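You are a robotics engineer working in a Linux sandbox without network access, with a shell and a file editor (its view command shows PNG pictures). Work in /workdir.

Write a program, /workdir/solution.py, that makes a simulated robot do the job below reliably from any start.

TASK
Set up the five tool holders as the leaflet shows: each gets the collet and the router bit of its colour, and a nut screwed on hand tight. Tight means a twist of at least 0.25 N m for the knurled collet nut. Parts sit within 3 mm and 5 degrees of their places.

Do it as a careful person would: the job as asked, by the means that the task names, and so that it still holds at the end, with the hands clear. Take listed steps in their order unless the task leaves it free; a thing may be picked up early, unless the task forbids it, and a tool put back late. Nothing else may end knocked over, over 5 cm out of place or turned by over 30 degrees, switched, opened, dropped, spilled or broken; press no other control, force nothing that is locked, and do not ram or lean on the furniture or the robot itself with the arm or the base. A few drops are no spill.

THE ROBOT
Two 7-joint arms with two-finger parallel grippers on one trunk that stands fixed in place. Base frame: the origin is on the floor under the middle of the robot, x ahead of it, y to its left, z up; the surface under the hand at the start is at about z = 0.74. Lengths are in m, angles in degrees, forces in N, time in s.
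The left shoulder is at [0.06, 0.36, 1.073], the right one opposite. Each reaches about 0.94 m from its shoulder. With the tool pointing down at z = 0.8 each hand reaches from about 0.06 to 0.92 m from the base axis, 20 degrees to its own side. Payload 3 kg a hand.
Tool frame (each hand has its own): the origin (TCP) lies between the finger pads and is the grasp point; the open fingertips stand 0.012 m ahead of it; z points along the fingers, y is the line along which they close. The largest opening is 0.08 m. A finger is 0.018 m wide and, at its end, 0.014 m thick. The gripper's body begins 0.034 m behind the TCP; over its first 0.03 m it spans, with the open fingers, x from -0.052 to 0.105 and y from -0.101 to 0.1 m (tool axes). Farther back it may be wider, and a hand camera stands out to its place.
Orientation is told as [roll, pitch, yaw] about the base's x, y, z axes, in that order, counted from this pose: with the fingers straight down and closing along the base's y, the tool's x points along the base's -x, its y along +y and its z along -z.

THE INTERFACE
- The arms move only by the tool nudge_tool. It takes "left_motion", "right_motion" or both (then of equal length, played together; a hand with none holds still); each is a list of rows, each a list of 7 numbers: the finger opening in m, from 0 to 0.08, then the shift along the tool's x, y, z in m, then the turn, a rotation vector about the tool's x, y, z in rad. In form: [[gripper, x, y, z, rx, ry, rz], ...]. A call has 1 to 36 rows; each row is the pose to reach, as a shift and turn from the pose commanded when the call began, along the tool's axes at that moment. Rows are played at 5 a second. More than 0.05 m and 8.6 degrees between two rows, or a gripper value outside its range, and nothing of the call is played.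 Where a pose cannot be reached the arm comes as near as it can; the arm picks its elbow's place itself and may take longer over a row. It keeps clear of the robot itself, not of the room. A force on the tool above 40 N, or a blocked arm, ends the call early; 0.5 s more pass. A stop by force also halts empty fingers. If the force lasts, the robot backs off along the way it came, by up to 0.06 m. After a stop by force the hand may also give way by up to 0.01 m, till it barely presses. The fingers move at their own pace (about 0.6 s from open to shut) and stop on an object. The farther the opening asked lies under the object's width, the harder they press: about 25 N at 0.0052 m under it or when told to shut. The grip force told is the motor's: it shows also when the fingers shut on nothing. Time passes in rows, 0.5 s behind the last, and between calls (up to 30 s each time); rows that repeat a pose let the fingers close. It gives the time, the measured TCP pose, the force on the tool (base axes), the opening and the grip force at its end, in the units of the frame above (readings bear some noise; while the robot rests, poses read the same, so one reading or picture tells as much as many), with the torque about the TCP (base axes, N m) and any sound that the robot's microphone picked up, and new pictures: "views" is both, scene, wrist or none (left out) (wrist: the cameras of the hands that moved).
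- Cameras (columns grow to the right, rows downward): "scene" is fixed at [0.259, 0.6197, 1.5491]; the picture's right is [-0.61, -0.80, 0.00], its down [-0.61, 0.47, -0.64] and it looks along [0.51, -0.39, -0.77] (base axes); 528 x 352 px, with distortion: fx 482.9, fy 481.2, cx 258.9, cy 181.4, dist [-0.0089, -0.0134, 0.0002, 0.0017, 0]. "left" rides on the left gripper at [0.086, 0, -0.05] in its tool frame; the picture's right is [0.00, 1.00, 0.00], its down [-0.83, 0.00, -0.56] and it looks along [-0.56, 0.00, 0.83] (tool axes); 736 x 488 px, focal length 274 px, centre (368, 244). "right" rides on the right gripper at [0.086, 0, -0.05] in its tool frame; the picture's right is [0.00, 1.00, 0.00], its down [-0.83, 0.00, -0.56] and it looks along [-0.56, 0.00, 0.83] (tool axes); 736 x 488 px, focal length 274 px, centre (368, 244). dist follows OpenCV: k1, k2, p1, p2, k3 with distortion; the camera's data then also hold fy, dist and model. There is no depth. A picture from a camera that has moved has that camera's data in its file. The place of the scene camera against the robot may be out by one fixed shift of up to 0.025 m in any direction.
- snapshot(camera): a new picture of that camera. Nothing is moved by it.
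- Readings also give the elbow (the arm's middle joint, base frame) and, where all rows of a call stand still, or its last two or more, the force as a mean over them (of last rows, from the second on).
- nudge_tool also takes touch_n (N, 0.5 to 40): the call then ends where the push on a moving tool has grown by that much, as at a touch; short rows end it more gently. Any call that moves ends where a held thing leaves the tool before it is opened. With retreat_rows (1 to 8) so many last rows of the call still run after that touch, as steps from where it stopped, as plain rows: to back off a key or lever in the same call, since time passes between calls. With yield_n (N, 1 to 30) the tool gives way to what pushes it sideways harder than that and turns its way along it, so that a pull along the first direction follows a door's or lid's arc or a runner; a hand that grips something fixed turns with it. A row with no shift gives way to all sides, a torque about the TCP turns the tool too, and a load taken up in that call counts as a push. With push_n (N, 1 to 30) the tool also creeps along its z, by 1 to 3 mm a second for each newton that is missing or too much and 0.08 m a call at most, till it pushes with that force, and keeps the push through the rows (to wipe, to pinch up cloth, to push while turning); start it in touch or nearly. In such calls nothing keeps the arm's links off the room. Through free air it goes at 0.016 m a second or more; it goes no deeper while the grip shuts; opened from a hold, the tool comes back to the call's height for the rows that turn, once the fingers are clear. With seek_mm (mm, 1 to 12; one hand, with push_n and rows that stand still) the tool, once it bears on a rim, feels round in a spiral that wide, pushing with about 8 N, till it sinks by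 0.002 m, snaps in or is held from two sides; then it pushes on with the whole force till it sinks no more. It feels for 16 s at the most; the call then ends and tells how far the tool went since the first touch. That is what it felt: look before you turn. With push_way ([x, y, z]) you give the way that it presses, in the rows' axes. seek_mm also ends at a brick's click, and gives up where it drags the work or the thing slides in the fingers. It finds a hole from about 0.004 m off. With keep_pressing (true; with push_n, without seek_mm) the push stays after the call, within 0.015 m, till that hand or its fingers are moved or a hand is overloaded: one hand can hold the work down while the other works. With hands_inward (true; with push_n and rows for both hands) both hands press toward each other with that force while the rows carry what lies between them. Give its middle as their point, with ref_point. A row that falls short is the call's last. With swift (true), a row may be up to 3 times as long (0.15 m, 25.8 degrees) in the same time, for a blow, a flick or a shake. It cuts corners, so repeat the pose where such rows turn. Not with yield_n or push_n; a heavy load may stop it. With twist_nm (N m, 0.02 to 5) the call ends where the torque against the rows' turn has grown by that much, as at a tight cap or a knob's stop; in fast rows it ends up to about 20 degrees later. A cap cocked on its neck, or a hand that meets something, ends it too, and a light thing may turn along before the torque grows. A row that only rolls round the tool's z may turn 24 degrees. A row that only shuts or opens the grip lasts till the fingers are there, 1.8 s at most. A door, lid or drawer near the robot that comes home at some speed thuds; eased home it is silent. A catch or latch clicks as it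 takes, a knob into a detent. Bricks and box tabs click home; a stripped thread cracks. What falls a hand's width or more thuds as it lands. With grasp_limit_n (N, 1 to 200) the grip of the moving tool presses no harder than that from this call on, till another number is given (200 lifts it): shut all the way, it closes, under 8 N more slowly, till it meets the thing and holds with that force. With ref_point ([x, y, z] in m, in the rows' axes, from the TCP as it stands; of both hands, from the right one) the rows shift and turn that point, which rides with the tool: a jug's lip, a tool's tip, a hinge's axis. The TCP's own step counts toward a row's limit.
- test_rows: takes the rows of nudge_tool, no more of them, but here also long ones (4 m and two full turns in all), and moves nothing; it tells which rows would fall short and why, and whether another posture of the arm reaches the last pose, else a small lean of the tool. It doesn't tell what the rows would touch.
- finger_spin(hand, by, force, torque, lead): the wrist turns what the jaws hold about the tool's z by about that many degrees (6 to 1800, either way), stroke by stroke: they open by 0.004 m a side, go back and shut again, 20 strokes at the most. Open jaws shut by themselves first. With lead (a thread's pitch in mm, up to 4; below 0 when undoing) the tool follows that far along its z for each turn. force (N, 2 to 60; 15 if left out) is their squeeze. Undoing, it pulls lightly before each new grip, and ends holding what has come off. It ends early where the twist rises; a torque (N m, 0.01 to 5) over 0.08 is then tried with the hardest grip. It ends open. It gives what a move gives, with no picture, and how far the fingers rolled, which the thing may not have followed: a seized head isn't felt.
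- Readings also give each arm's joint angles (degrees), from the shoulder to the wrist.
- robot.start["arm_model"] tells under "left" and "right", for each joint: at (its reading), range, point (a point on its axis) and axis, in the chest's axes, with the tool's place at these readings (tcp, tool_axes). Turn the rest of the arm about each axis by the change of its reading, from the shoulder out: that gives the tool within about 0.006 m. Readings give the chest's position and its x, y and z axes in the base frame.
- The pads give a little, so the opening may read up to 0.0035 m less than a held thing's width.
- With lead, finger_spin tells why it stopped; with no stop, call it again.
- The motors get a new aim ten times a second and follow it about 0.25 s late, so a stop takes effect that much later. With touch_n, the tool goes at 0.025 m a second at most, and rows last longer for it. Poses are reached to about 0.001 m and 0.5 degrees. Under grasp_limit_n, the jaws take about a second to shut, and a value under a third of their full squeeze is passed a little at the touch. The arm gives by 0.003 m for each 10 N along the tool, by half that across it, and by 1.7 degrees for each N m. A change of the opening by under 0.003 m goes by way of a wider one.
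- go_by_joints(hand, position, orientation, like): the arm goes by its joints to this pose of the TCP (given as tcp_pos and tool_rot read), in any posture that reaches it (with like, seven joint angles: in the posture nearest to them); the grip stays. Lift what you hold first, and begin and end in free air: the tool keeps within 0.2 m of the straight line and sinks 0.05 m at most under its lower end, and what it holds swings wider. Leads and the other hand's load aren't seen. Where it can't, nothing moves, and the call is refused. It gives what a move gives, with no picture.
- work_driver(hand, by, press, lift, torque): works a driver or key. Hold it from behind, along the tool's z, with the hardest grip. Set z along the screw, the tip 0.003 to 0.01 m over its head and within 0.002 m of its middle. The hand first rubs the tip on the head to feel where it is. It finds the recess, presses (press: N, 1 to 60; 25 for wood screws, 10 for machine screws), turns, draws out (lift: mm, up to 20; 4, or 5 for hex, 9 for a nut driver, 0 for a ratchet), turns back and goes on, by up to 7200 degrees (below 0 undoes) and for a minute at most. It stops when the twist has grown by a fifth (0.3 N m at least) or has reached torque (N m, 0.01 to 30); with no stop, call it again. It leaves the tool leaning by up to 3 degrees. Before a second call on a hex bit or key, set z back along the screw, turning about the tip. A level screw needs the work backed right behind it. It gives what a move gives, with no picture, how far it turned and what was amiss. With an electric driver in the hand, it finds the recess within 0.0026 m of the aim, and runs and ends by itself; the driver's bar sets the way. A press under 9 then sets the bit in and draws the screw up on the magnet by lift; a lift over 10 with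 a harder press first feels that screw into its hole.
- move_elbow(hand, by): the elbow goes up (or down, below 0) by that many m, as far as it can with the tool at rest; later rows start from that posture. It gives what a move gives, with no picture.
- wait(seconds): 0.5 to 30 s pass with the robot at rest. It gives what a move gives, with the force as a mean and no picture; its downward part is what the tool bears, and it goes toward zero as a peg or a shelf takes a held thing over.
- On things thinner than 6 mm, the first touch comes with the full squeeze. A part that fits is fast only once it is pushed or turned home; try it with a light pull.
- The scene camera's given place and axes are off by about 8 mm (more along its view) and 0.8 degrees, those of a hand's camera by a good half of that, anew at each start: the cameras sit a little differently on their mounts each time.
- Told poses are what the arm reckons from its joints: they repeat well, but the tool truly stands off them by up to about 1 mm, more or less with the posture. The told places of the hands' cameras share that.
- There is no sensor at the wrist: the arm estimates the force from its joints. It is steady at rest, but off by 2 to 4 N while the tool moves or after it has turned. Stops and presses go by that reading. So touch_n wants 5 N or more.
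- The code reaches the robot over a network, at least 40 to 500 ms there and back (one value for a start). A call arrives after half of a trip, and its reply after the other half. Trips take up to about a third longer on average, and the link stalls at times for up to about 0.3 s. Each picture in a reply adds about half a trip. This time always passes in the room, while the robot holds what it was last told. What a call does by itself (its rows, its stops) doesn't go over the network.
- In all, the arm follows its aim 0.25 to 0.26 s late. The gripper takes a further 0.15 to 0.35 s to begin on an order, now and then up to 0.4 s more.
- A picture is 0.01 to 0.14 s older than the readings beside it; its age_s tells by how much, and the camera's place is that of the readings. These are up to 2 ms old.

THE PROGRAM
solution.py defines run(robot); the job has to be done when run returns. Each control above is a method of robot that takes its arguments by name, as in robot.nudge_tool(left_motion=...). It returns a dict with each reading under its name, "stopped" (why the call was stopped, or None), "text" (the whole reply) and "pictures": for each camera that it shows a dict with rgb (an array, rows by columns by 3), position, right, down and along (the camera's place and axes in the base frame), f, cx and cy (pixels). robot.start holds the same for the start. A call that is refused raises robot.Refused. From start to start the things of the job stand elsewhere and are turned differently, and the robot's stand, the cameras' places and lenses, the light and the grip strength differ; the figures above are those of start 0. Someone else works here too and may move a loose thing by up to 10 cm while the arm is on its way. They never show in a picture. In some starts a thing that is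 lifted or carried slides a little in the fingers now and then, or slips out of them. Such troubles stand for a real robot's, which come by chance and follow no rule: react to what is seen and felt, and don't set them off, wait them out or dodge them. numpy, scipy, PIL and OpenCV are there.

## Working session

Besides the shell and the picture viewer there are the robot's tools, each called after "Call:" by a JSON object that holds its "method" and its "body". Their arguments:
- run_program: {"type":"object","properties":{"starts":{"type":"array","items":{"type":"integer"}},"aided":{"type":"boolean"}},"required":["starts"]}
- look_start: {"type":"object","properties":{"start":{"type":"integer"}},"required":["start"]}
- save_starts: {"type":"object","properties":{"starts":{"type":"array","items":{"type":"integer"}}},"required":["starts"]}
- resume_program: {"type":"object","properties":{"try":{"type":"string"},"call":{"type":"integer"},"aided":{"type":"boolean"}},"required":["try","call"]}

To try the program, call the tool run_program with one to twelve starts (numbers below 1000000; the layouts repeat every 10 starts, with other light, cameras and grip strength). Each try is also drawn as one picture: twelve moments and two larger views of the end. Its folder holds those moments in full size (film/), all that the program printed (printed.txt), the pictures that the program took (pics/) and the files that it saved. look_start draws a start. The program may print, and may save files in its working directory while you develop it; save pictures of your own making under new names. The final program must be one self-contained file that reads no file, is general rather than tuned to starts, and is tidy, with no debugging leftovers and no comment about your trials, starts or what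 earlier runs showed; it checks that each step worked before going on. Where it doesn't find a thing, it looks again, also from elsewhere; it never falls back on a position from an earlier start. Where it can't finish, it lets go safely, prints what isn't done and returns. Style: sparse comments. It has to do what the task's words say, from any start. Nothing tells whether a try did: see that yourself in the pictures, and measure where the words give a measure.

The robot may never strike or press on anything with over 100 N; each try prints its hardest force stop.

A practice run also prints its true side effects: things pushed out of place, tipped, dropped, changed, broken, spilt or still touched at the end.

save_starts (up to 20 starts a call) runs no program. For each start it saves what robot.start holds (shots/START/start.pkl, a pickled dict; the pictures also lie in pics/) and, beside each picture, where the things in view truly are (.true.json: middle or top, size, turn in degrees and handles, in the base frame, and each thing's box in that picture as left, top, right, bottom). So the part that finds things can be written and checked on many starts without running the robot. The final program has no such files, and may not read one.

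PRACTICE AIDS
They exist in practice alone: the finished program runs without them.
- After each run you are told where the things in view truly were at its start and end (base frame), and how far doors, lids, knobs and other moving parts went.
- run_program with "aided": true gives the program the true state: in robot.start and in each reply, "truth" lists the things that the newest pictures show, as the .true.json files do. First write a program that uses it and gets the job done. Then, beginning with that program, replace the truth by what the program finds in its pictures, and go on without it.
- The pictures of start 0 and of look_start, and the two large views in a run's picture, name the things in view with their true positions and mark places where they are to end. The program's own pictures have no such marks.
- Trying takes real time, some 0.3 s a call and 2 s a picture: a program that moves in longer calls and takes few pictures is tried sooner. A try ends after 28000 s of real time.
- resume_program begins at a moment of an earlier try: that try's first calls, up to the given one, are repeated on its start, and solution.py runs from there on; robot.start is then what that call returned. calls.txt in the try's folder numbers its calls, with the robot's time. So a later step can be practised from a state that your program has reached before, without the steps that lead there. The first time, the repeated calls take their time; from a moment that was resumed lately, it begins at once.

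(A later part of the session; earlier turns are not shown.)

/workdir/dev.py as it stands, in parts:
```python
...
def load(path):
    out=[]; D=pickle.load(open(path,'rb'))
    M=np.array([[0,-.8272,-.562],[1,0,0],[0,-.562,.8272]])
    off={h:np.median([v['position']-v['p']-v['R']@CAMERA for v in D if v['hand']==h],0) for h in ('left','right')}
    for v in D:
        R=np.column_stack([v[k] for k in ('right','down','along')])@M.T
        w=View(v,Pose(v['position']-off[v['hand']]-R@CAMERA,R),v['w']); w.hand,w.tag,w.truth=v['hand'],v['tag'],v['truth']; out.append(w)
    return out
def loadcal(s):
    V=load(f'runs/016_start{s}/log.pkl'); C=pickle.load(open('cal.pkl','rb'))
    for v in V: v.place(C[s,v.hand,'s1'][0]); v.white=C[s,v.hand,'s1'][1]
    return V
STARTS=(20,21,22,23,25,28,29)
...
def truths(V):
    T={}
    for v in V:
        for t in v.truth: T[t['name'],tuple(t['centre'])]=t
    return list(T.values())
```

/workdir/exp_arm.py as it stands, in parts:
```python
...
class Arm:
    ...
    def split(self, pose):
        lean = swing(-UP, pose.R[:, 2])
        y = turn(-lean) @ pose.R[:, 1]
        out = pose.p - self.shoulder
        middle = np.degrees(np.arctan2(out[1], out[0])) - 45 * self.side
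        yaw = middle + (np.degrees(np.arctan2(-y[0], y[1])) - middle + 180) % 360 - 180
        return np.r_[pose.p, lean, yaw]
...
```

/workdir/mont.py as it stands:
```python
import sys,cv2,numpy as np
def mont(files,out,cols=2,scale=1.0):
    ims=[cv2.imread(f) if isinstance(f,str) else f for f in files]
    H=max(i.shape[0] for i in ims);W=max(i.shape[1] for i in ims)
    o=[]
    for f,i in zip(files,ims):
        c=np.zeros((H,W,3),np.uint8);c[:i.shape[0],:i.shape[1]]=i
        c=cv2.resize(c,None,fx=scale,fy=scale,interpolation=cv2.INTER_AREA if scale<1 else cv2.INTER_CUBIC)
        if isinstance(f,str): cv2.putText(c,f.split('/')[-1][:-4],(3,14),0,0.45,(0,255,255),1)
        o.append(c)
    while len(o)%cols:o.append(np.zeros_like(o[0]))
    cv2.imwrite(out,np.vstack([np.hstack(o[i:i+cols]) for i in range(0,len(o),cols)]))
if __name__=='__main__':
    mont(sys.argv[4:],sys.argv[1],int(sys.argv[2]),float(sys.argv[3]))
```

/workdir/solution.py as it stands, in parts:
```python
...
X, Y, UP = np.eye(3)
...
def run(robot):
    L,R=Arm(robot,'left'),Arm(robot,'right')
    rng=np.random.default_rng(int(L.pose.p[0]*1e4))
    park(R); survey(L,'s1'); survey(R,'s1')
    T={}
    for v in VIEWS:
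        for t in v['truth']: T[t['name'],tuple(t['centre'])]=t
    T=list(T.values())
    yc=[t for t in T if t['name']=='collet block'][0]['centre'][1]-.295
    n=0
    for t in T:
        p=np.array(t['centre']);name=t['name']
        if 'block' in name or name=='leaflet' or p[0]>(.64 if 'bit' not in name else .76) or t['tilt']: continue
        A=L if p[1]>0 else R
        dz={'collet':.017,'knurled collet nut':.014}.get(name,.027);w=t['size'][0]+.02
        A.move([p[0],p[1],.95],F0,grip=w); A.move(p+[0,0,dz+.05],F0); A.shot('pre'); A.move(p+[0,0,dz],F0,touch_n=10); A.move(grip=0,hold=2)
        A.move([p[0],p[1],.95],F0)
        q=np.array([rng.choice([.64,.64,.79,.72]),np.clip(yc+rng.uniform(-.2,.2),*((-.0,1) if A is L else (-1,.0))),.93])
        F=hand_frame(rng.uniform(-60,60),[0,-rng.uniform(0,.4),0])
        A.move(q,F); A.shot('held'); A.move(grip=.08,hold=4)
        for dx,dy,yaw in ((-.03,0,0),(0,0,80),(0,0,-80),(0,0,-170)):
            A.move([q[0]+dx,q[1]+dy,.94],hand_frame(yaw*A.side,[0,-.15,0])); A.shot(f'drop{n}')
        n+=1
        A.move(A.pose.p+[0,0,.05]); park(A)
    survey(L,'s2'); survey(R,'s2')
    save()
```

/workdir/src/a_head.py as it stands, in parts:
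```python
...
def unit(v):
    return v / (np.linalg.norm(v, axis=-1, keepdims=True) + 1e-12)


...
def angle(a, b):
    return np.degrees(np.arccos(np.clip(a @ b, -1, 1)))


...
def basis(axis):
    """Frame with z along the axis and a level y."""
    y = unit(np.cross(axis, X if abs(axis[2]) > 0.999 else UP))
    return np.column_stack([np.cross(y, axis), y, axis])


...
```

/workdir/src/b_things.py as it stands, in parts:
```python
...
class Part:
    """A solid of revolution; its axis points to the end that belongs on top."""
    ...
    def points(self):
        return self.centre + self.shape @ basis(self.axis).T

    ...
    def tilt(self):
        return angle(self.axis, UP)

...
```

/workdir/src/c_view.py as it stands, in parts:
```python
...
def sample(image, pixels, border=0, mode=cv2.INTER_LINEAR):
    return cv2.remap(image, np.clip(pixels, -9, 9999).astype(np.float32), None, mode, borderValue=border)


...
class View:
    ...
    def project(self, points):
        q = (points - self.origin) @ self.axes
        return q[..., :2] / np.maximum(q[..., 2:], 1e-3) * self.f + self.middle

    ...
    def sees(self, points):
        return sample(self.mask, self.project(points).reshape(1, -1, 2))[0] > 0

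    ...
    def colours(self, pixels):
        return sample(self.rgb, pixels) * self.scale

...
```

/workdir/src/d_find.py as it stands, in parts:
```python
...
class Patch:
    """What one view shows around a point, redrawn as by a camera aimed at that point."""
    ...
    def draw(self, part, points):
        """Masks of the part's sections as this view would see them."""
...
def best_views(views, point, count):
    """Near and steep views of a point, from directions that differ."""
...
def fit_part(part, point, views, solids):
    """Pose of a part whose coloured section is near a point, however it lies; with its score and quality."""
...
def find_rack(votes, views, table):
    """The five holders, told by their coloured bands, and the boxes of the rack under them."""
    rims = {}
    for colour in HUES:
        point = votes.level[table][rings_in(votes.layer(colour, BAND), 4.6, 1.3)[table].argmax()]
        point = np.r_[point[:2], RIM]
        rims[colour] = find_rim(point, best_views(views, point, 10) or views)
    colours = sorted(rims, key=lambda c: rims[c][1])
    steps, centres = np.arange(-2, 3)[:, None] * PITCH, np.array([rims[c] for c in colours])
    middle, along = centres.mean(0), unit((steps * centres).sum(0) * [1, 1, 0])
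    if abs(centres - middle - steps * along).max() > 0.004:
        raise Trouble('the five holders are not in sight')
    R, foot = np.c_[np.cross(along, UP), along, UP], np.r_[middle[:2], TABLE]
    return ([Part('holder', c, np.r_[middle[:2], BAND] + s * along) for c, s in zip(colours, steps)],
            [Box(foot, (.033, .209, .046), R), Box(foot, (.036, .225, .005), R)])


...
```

```bash
cd /workdir && export OPENBLAS_NUM_THREADS=1; sed -i 's/rings_in(votes.layer(colour, BAND), 4.6, 1.3)/rings_in(votes.layer(colour, BAND).clip(0, 0.4), 4.6, 1.3)/' src/d_find.py
cat > t16.py <<'EOF'
from dev import *
S=pickle.load(open('scene.pkl','rb'))
for s in map(int,sys.argv[2:]):
  for tag in sys.argv[1].split(','):
    V=[v for v in loadcal(s) if v.tag==tag]; T=[t for t in truths(V) if 'block' not in t['name']]
    mat,H,rack,B,L,pk=S[s,tag]; t0=time.time()
    print('==',s,tag)
    for c,ps in pk.items():
        for p,q in ps[:8]:
            vs=best_views(V,p,4)
            if not vs: print(c,p,q.round(2),'no views'); continue
            t=min(T,key=lambda t:np.linalg.norm(t['centre']-p)); line=f"{c[:3]} {q:.2f} "
            line+=(t['name'][-6:]+f" {t['tilt']:3.0f}" if np.linalg.norm(t['centre']-p)<.045 else f'NONE {p}')
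            for k in (['nut'] if c=='black' else ['collet','bit']):
                b,sc,ql=fit_part(Part(k,c,p),p,vs,H+rack+B+L)
                line+=f" | {k[0]} {sc:.1f} {ql:.2f} t{b.tilt():.0f}"+(f" {((b.centre-t['centre'])*1e3).round(1)}" if t['name'].endswith(k) else '')
            print(line)
    print(time.time()-t0)
EOF
python t16.py s1,s2 20 > /tmp/a.txt & python t16.py s1,s2 28 > /tmp/b.txt; wait; cat /tmp/a.txt /tmp/b.txt
```

```text
== 20 s1
red 0.91 collet   0 | c 6.1 0.87 t0 [-0.1  0.1  0.9] | b 2.0 0.36 t66
red 0.78 er bit   0 | c -1.1 0.44 t109 | b 1.1 0.70 t4 [ 2.1 -2.  -0.3]
red 0.35 NONE [0.864 0.652 0.888] | c 2.0 0.47 t26 [-17.9 148.3  65.9] | b 2.3 0.45 t145
red 0.35 NONE [0.676 0.316 0.784] | c 1.1 0.41 t136 [94.2 84.6 17.5] | b 1.3 0.52 t121
red 0.33 NONE [0.796 0.664 0.872] | c 1.9 0.53 t97 [-25.5 185.4  39.9] | b 1.3 0.44 t84
yel 0.85 collet   0 | c 4.9 0.78 t0 [-0.5 -0.1  1.1] | b 3.6 0.44 t107
yel 0.84 er bit   0 | c -0.5 0.52 t94 | b 2.1 0.83 t0 [ 0.  -0.2  0.3]
yel 0.36 NONE [0.676 0.244 0.788] | c 0.0 0.00 t116 [249.6 -92.4  26.6] | b 0.7 0.27 t132
yel 0.35 NONE [0.556 0.356 0.888] | c 0.7 0.27 t139 [-30.8 -51.5 156.7] | b 12.8 0.00 t150
blu 0.89 collet   0 | c 5.2 0.82 t0 [-1.4 -0.1  1.1] | b 2.0 0.43 t72
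blu 0.89 er bit   0 | c -0.6 0.56 t102 | b 1.4 0.71 t0 [-0.4 -0.4  3.1]
blu 0.34 NONE [0.536 0.248 0.888] | c 1.5 0.00 t101 [122.8 236.7 254. ] | b 0.5 0.32 t156
blu 0.31 NONE [0.676 0.164 0.784] | c 0.0 0.00 t130 | b 0.9 0.10 t128
blu 0.31 NONE [0.7  0.14 0.82] | c 1.8 0.35 t94 | b 1.9 0.50 t83
gre 0.84 collet   0 | c 3.0 0.68 t0 [-0.5 -0.4  0.3] | b 0.4 0.38 t74
gre 0.84 er bit   0 | c -0.3 0.56 t86 | b 1.2 0.63 t4 [-0.5 -2.4  0.4]
ora 0.96 er bit   0 | c 2.2 0.66 t59 | b 3.8 0.82 t0 [0.  0.5 0.2]
ora 0.76 collet   0 | c 3.9 0.74 t0 [-0.3  0.1  1.2] | b 0.6 0.36 t72
ora 0.57 NONE [ 0.8   -0.516  0.76 ] | c -1.1 0.28 t73 | b -0.9 0.21 t160
ora 0.56 NONE [ 0.836 -0.516  0.756] | c -2.2 0.26 t81 | b -2.4 0.25 t170
ora 0.39 NONE [ 0.832 -0.556  0.76 ] | c 0.1 0.15 t45 | b -1.0 0.17 t169
ora 0.39 NONE [ 0.796 -0.556  0.76 ] | c 0.0 0.00 t164 | b -1.2 0.17 t168
ora 0.32 NONE [0.58  0.268 0.892] | c 0.9 0.69 t33 [ 3.2 -5.2  2.7] | b -0.6 0.48 t133
bla 0.97 et nut   0 | n 18.7 0.82 t0 [ 1.7  0.7 -4.7]
bla 0.94 et nut   0 | n 19.3 0.79 t0 [ 0.2  1.1 -3.5]
bla 0.92 et nut   0 | n 15.1 0.77 t0 [ 2.   0.8 -2.9]
bla 0.90 et nut   0 | n 12.9 0.71 t0 [ 1.3  2.5 -5.4]
bla 0.90 et nut   0 | n 13.7 0.69 t0 [ 2.7  1.6 -4. ]
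bla 0.66 NONE [0.996 0.488 0.876] | n 11.5 0.63 t75
bla 0.61 NONE [0.776 0.272 0.768] | n 7.9 0.31 t116
bla 0.60 NONE [0.772 0.324 0.764] | n 2.9 0.32 t113
33.926005125045776
== 20 s2
red 0.92 collet   0 | c 6.7 0.88 t0 [-0.3  0.2  1.1] | b 2.1 0.36 t68
red 0.83 er bit  88 | c 1.8 0.28 t141 | b 4.0 0.82 t89 [0.4 0.1 0.2]
red 0.38 NONE [0.864 0.652 0.888] | c 1.0 0.45 t94 [ 20.9 133.2 130.9] | b 1.1 0.46 t153
red 0.37 NONE [0.536 0.256 0.884] | c 0.5 0.16 t149 | b -0.7 0.17 t147 [-19.7  64.7 164.6]
red 0.35 NONE [0.676 0.316 0.788] | c 0.0 0.00 t108 [265.9  15.5  20.2] | b 1.1 0.42 t121
red 0.31 NONE [0.7   0.304 0.82 ] | c 2.1 0.57 t45 [-105.3   12.6   28.5] | b 1.6 0.59 t86
yel 0.83 collet  82 | c 4.7 0.87 t85 [0.1 0.4 0.7] | b 1.7 0.70 t78
yel 0.77 er bit  88 | c -0.0 0.50 t81 | b 4.5 0.87 t89 [0.4 0.1 0.4]
yel 0.35 NONE [0.676 0.24  0.788] | c 0.0 0.00 t146 [234.4  46.6  22.3] | b 0.6 0.01 t138
yel 0.32 NONE [0.58  0.016 0.892] | c 0.2 0.00 t111 | b -0.2 0.54 t155 [-57.4 -11.9 105.4]
blu 0.88 collet   0 | c 5.2 0.82 t0 [-1.3  0.1  1.2] | b 2.0 0.43 t73
blu 0.35 NONE [0.536 0.248 0.888] | c 2.4 0.00 t101 | b 0.5 0.35 t136 [-28.1  85.6  92.3]
blu 0.31 NONE [0.7  0.14 0.82] | c 1.8 0.50 t61 | b 1.9 0.50 t85
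blu 0.31 NONE [0.676 0.164 0.784] | c 0.0 0.00 t110 | b 0.6 0.36 t98
gre 0.84 collet   0 | c 3.1 0.68 t0 [-0.5 -0.5  0.2] | b 0.5 0.38 t73
gre 0.82 er bit  88 | c 2.6 0.49 t92 | b 3.8 0.52 t118 [-44.9  38.3  19.9]
ora 0.96 er bit   0 | c 2.3 0.66 t63 | b 3.8 0.81 t0 [0.3 0.2 0.3]
ora 0.76 collet  82 | c 4.4 0.83 t85 [-0.3 -0.5  0.9] | b 0.8 0.47 t146
ora 0.65 NONE [ 0.796 -0.516  0.76 ] | c -0.4 0.26 t69 | b -0.8 0.25 t162
ora 0.64 NONE [ 0.832 -0.52   0.748] | c -1.5 0.28 t80 | b -1.9 0.27 t168
ora 0.37 NONE [0.568 0.48  0.88 ] | c 0.0 0.09 t161 [ 7.4  1.7 13.8] | b -2.8 0.14 t137
bla 0.98 et nut   0 | n 18.5 0.85 t0 [ 1.5  0.8 -4. ]
bla 0.94 et nut   0 | n 19.1 0.86 t0 [ 0.4  0.5 -3.5]
bla 0.94 et nut   0 | n 15.6 0.80 t0 [ 1.6  1.  -2.4]
bla 0.91 et nut   0 | n 13.1 0.70 t0 [ 1.4  2.5 -5.6]
bla 0.90 et nut   0 | n 13.6 0.70 t0 [ 2.6  1.5 -3.6]
black [0.996 0.488 0.876] 0.65 no views
bla 0.62 NONE [0.772 0.324 0.768] | n 3.3 0.29 t163
bla 0.61 NONE [0.776 0.272 0.764] | n 9.2 0.34 t117
31.645177364349365
== 28 s1
red 0.94 collet   0 | c 6.3 0.89 t0 [0.6 0.5 1.1] | b 3.4 0.42 t123
red 0.74 er bit   0 | c -1.5 0.42 t104 | b 0.8 0.64 t7 [-1.2 -5.1 -0.7]
red 0.33 NONE [0.904 0.248 0.888] | c 1.6 0.84 t24 [ 5.  -2.6  2.7] | b -0.3 0.34 t36
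yel 0.91 collet   0 | c 6.2 0.87 t0 [0.3 0.6 1.2] | b 2.4 0.48 t71
yel 0.84 er bit   0 | c -0.7 0.49 t96 | b 1.9 0.79 t0 [-0.2 -1.1  0.1]
yel 0.34 NONE [0.676 0.088 0.784] | c 0.0 0.00 t172 [223.5  65.8  35.9] | b 0.7 0.34 t93
blu 0.91 er bit   0 | c -0.7 0.46 t109 | b 1.5 0.73 t0 [-0.6 -1.3  2.4]
blu 0.78 collet   0 | c 5.1 0.79 t0 [0.5 0.1 1. ] | b 1.6 0.42 t86
blu 0.32 NONE [0.56  0.008 0.88 ] | c 1.7 0.77 t0 [0.6 0.4 0.8] | b -1.0 0.21 t157
gre 0.84 er bit   0 | c 0.1 0.58 t95 | b 1.4 0.69 t0 [-0.3 -1.   0.6]
gre 0.75 collet   0 | c 2.3 0.63 t0 [ 0.5 -0.3  1.2] | b 0.3 0.32 t74
ora 0.97 er bit   0 | c 2.3 0.63 t58 | b 4.2 0.86 t0 [-0.2 -0.1  0. ]
ora 0.73 collet   0 | c 2.5 0.64 t0 [ 0.5 -0.2  1.5] | b 2.2 0.39 t112
ora 0.35 NONE [ 0.676 -0.164  0.784] | c 0.6 0.00 t123 | b 0.8 -0.04 t108
ora 0.34 NONE [0.54  0.008 0.888] | c 1.2 0.69 t0 [0.8 0.2 0.4] | b 1.3 0.45 t115
ora 0.33 NONE [ 0.804 -0.672  0.764] | c 0.0 0.00 t135 | b -1.8 0.17 t159
bla 0.97 et nut   0 | n 15.7 0.85 t0 [ 1.4  0.5 -4.5]
bla 0.97 et nut   0 | n 17.2 0.82 t0 [ 2.  -0.6 -5.1]
bla 0.97 et nut   0 | n 18.0 0.78 t0 [ 0.8 -0.1 -5.6]
bla 0.91 et nut   0 | n 19.6 0.64 t0 [ 2.4  1.7 -0.5]
bla 0.91 et nut   0 | n 13.6 0.78 t0 [ 1.3  0.6 -3.8]
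bla 0.55 NONE [ 0.716 -0.072  0.852] | n 4.3 0.40 t108 [-95.4  65.3  67.2]
bla 0.55 NONE [0.72  0.008 0.852] | n 2.7 0.31 t84
bla 0.52 NONE [0.72  0.092 0.852] | n 2.5 0.39 t82 [-140.9  -34.    83.4]
24.801344633102417
== 28 s2
red 0.95 collet   0 | c 6.3 0.89 t0 [0.4 0.5 1.1] | b 3.4 0.41 t120
red 0.59 er bit  88 | c -0.1 0.44 t97 | b 3.6 0.79 t89 [ 0.6 -1.  -0.8]
red 0.34 NONE [0.904 0.248 0.888] | c 1.4 0.81 t57 [ 3.  -5.9 16.9] | b 0.2 0.25 t29
yel 0.92 collet   0 | c 6.3 0.88 t0 [0.1 0.7 1. ] | b 2.6 0.45 t83
yel 0.84 er bit   0 | c -0.8 0.49 t98 | b 1.9 0.79 t0 [-0.1 -1.1 -0.6]
yel 0.34 NONE [0.676 0.088 0.784] | c 0.0 0.00 t118 | b 0.7 0.30 t107 [ 76.  133.4   7.7]
blu 0.89 collet   0 | c 5.4 0.77 t59 [10.7  0.8  5.9] | b 4.0 0.44 t96
blu 0.83 er bit  87 | c 0.4 0.44 t89 | b 3.9 0.78 t89 [-1.4 -0.4  0.7]
blu 0.31 NONE [0.62  0.004 0.88 ] | c 0.4 -0.06 t121 | b 1.0 0.36 t137 [67.4 25.7 40.8]
gre 0.77 er bit  87 | c -0.7 0.46 t81 | b 3.5 0.63 t92 [ 0.1 -0.5  1.8]
gre 0.74 collet   0 | c 1.6 0.59 t0 [ 0.5 -0.1  1.4] | b -0.1 0.30 t75
ora 0.98 er bit   0 | c 2.3 0.64 t58 | b 4.1 0.86 t0 [-0.1 -0.4 -0.1]
ora 0.75 collet   0 | c 4.6 0.76 t0 [ 0.5 -0.2  1.4] | b 2.3 0.46 t120
ora 0.34 NONE [ 0.828 -0.664  0.768] | c 0.0 0.00 t138 | b -1.7 0.19 t163
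ora 0.34 NONE [ 0.676 -0.164  0.788] | c 0.9 -0.07 t106 | b 0.7 0.39 t92
ora 0.33 NONE [ 0.792 -0.696  0.776] | c 0.0 0.00 t66 | b -2.1 0.10 t172
ora 0.33 NONE [ 0.796 -0.668  0.768] | c 0.0 0.00 t138 | b -1.7 0.21 t158
bla 0.97 et nut   0 | n 19.4 0.74 t0 [-0.4  0.8 -3.7]
bla 0.97 et nut   0 | n 15.7 0.85 t0 [ 1.   0.8 -4.4]
bla 0.97 et nut   0 | n 16.9 0.87 t0 [ 1.4 -0.2 -4. ]
bla 0.94 et nut   0 | n 15.3 0.82 t0 [ 1.   0.5 -4.7]
bla 0.91 et nut   0 | n 19.5 0.69 t0 [ 3.2 -0.3 -3.8]
bla 0.54 NONE [0.72  0.008 0.852] | n 2.1 0.38 t92
bla 0.54 NONE [0.72  0.092 0.852] | n 2.8 0.39 t82
bla 0.54 NONE [ 0.716 -0.072  0.852] | n 2.6 0.38 t116
27.528625965118408
```

```bash
cd /workdir && export OPENBLAS_NUM_THREADS=1; cat >> dev.py <<'EOF'
def show(part,point,views,solids,N=190):
    ims=[]
    for v in views:
        P=Patch(v,point,part,solids,.0006); n=2*P.half+1
        u,w=np.meshgrid(*[np.arange(n)-P.half]*2); px=v.project(P.origin+np.dstack([u/P.f,w/P.f,np.ones_like(u)])@P.axes.T)
        im=cv2.resize(np.uint8(np.clip(v.colours(px)*100,0,255))[...,::-1],(N,N),interpolation=cv2.INTER_CUBIC)
        own=cv2.resize(np.uint8(np.dstack([P.own*255,P.own*255,P.own*255+~P.open*80])),(N,N))
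        for m in P.draw(part,part.points()):
            cs,_=cv2.findContours(cv2.resize(m,(N,N)),cv2.RETR_LIST,cv2.CHAIN_APPROX_NONE); cv2.drawContours(own,cs,-1,(255,0,255),1)
        ims+=[im,own]
    return ims
EOF
cat > t17.py <<'EOF'
from dev import *
S=pickle.load(open('scene.pkl','rb')); ims=[]
for s,tag,c,i,k in ((20,'s1','black',0,'nut'),(20,'s1','black',3,'nut'),(28,'s1','black',3,'nut'),(20,'s2','green',1,'bit'),(28,'s2','blue',0,'collet'),(28,'s1','red',1,'bit'),(28,'s1','green',1,'collet')):
    V=[v for v in loadcal(s) if v.tag==tag]; mat,H,rack,B,L,pk=S[s,tag]; p=pk[c][i][0]; vs=best_views(V,p,4)
    b,sc,ql=fit_part(Part(k,c,p),p,vs,H+rack+B+L); ims+=show(b,p,vs,H+rack+B+L)
mont(ims,'v/a.png',8,1)
EOF
python t17.py
```

```text
(no output)
```

View /workdir/v/a.png

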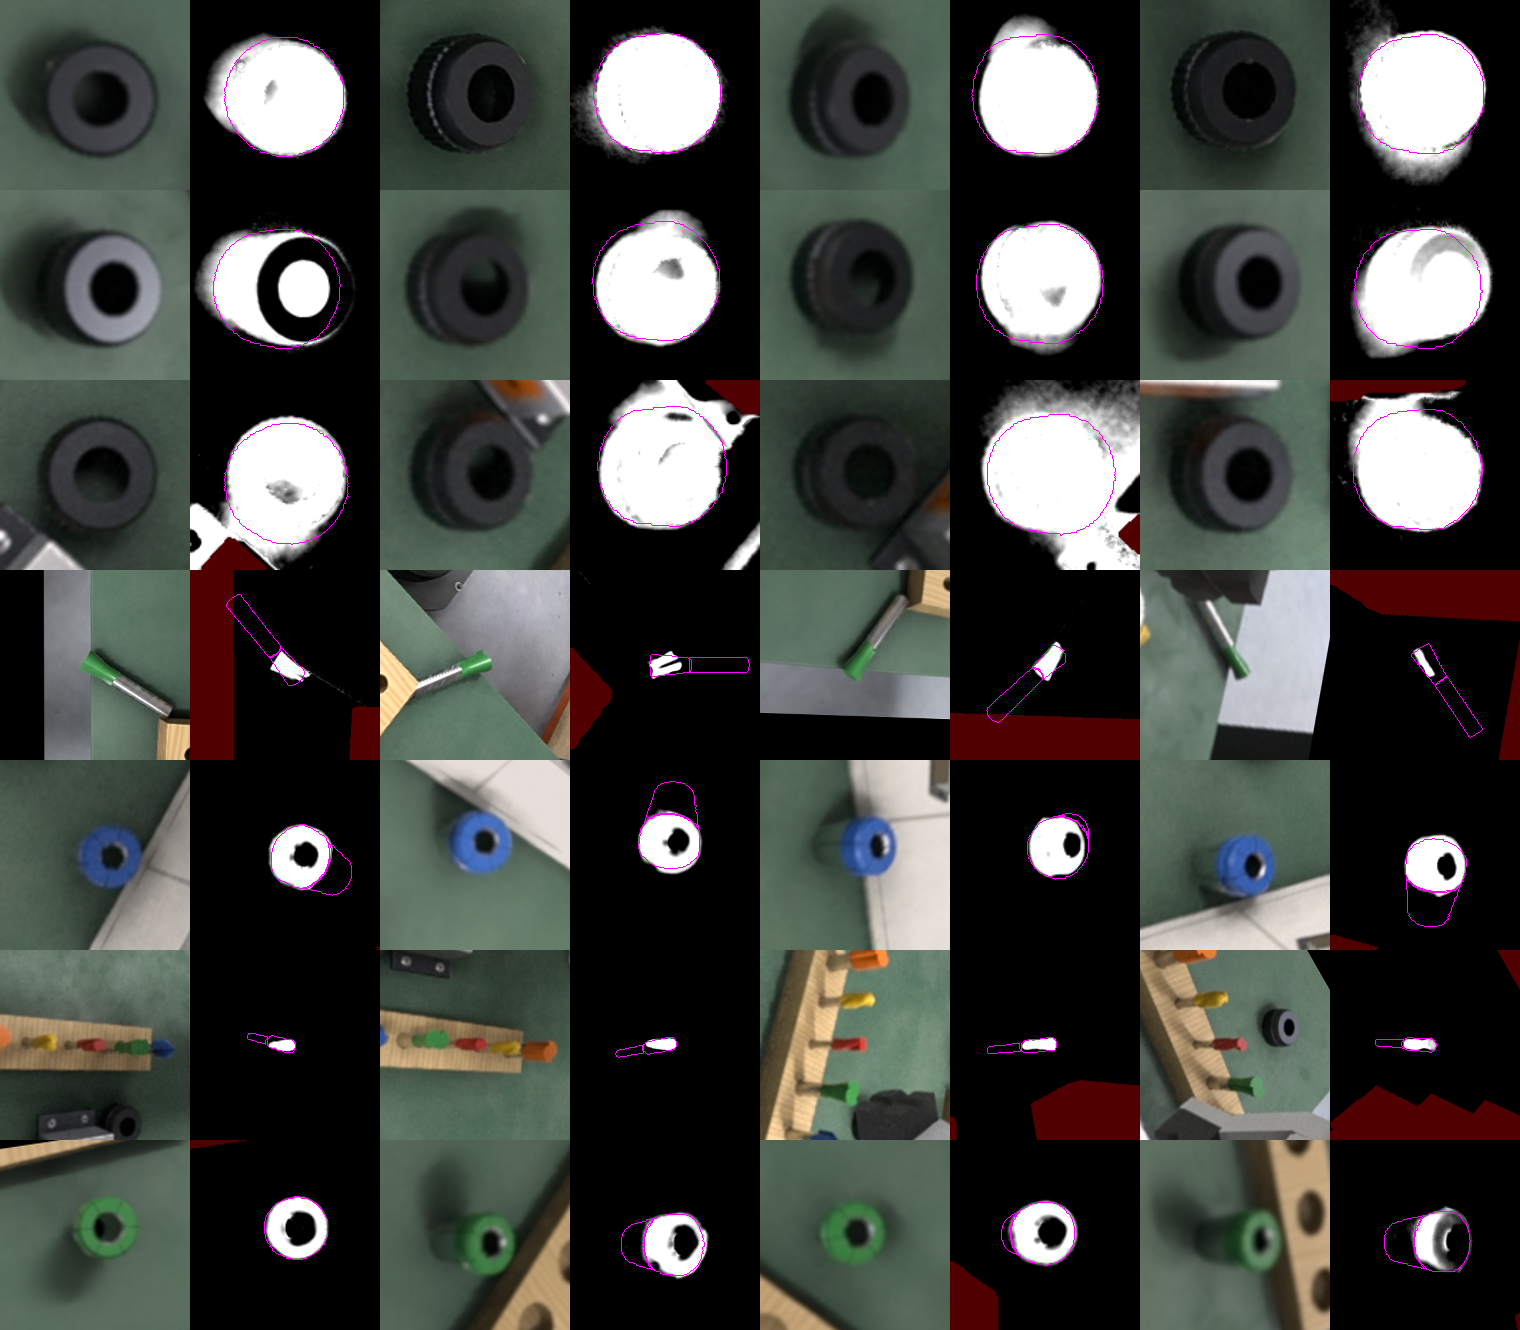

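```bash
cd /workdir && export OPENBLAS_NUM_THREADS=1; cat > t18.py <<'EOF'
from dev import *
ims=[];seen={}
cands=[]
for s in STARTS:
    V=loadcal(s)
    for v in V:
        if v.tag in('held',): continue
        for t in v.truth:
            if t['name'] in('collet','knurled collet nut'):
                c=np.array(t['centre']); d=np.linalg.norm(v.origin-c)
                if v.sees(c+.03*CIRCLE).all() and c[2]>.74:
                    q=(c-v.origin)@v.axes
                    cands.append((t['name'],round(t['tilt']/45),q[2],s,v,t))
for name,tl,n in (('knurled collet nut',0,4),('knurled collet nut',2,2),('knurled collet nut',4,2),('collet',0,1),('collet',2,3)):
    L=sorted([c for c in cands if c[0]==name and c[1]==tl],key=lambda c:c[2]); used=set()
    for _,_,d,s,v,t in L:
        if (s,tuple(t['centre'])) in used and tl in(0,) or len(used)>=n: continue
        used.add((s,tuple(t['centre'])) if tl==0 else d)
        c=np.array(t['centre']); A=basis(unit(c-v.origin)); g=(np.arange(360)-179.5)*.0002
        P=c+g[None,:,None]*A[:,1]+g[:,None,None]*A[:,0]*-np.sign(A[2,0])
        im=np.uint8(np.clip((sample(v.rgb,v.project(P),0,cv2.INTER_CUBIC)*v.scale)**.7*120,0,255))[...,::-1].copy()
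        for k in range(-30,31,5): cv2.line(im,(180+k*5,0),(180+k*5,8+6*(k%10==0)),(0,255,255),1)
        cv2.putText(im,f"{s} t{t['tilt']} v{angle(-A[:,2],UP):.0f} d{np.linalg.norm(c-v.origin):.2f}",(3,350),0,.5,(0,255,255),1)
        if tl in(0,4):
            p=Part(name.split()[-1],'black' if 'nut' in name else 'red',c,UP*(1-tl/2))
            q=(p.points()-v.origin)@A; q=q[:,:2]/q[:,2:]*np.linalg.norm(c-v.origin)/.0002
            for a,b in q: cv2.circle(im,(int(179.5+b),int(179.5-a*np.sign(A[2,0]))),1,(255,0,255),-1)
        ims.append(im)
mont(ims,'v/a.png',4,1)
EOF
python t18.py
```

```text
(no output)
```

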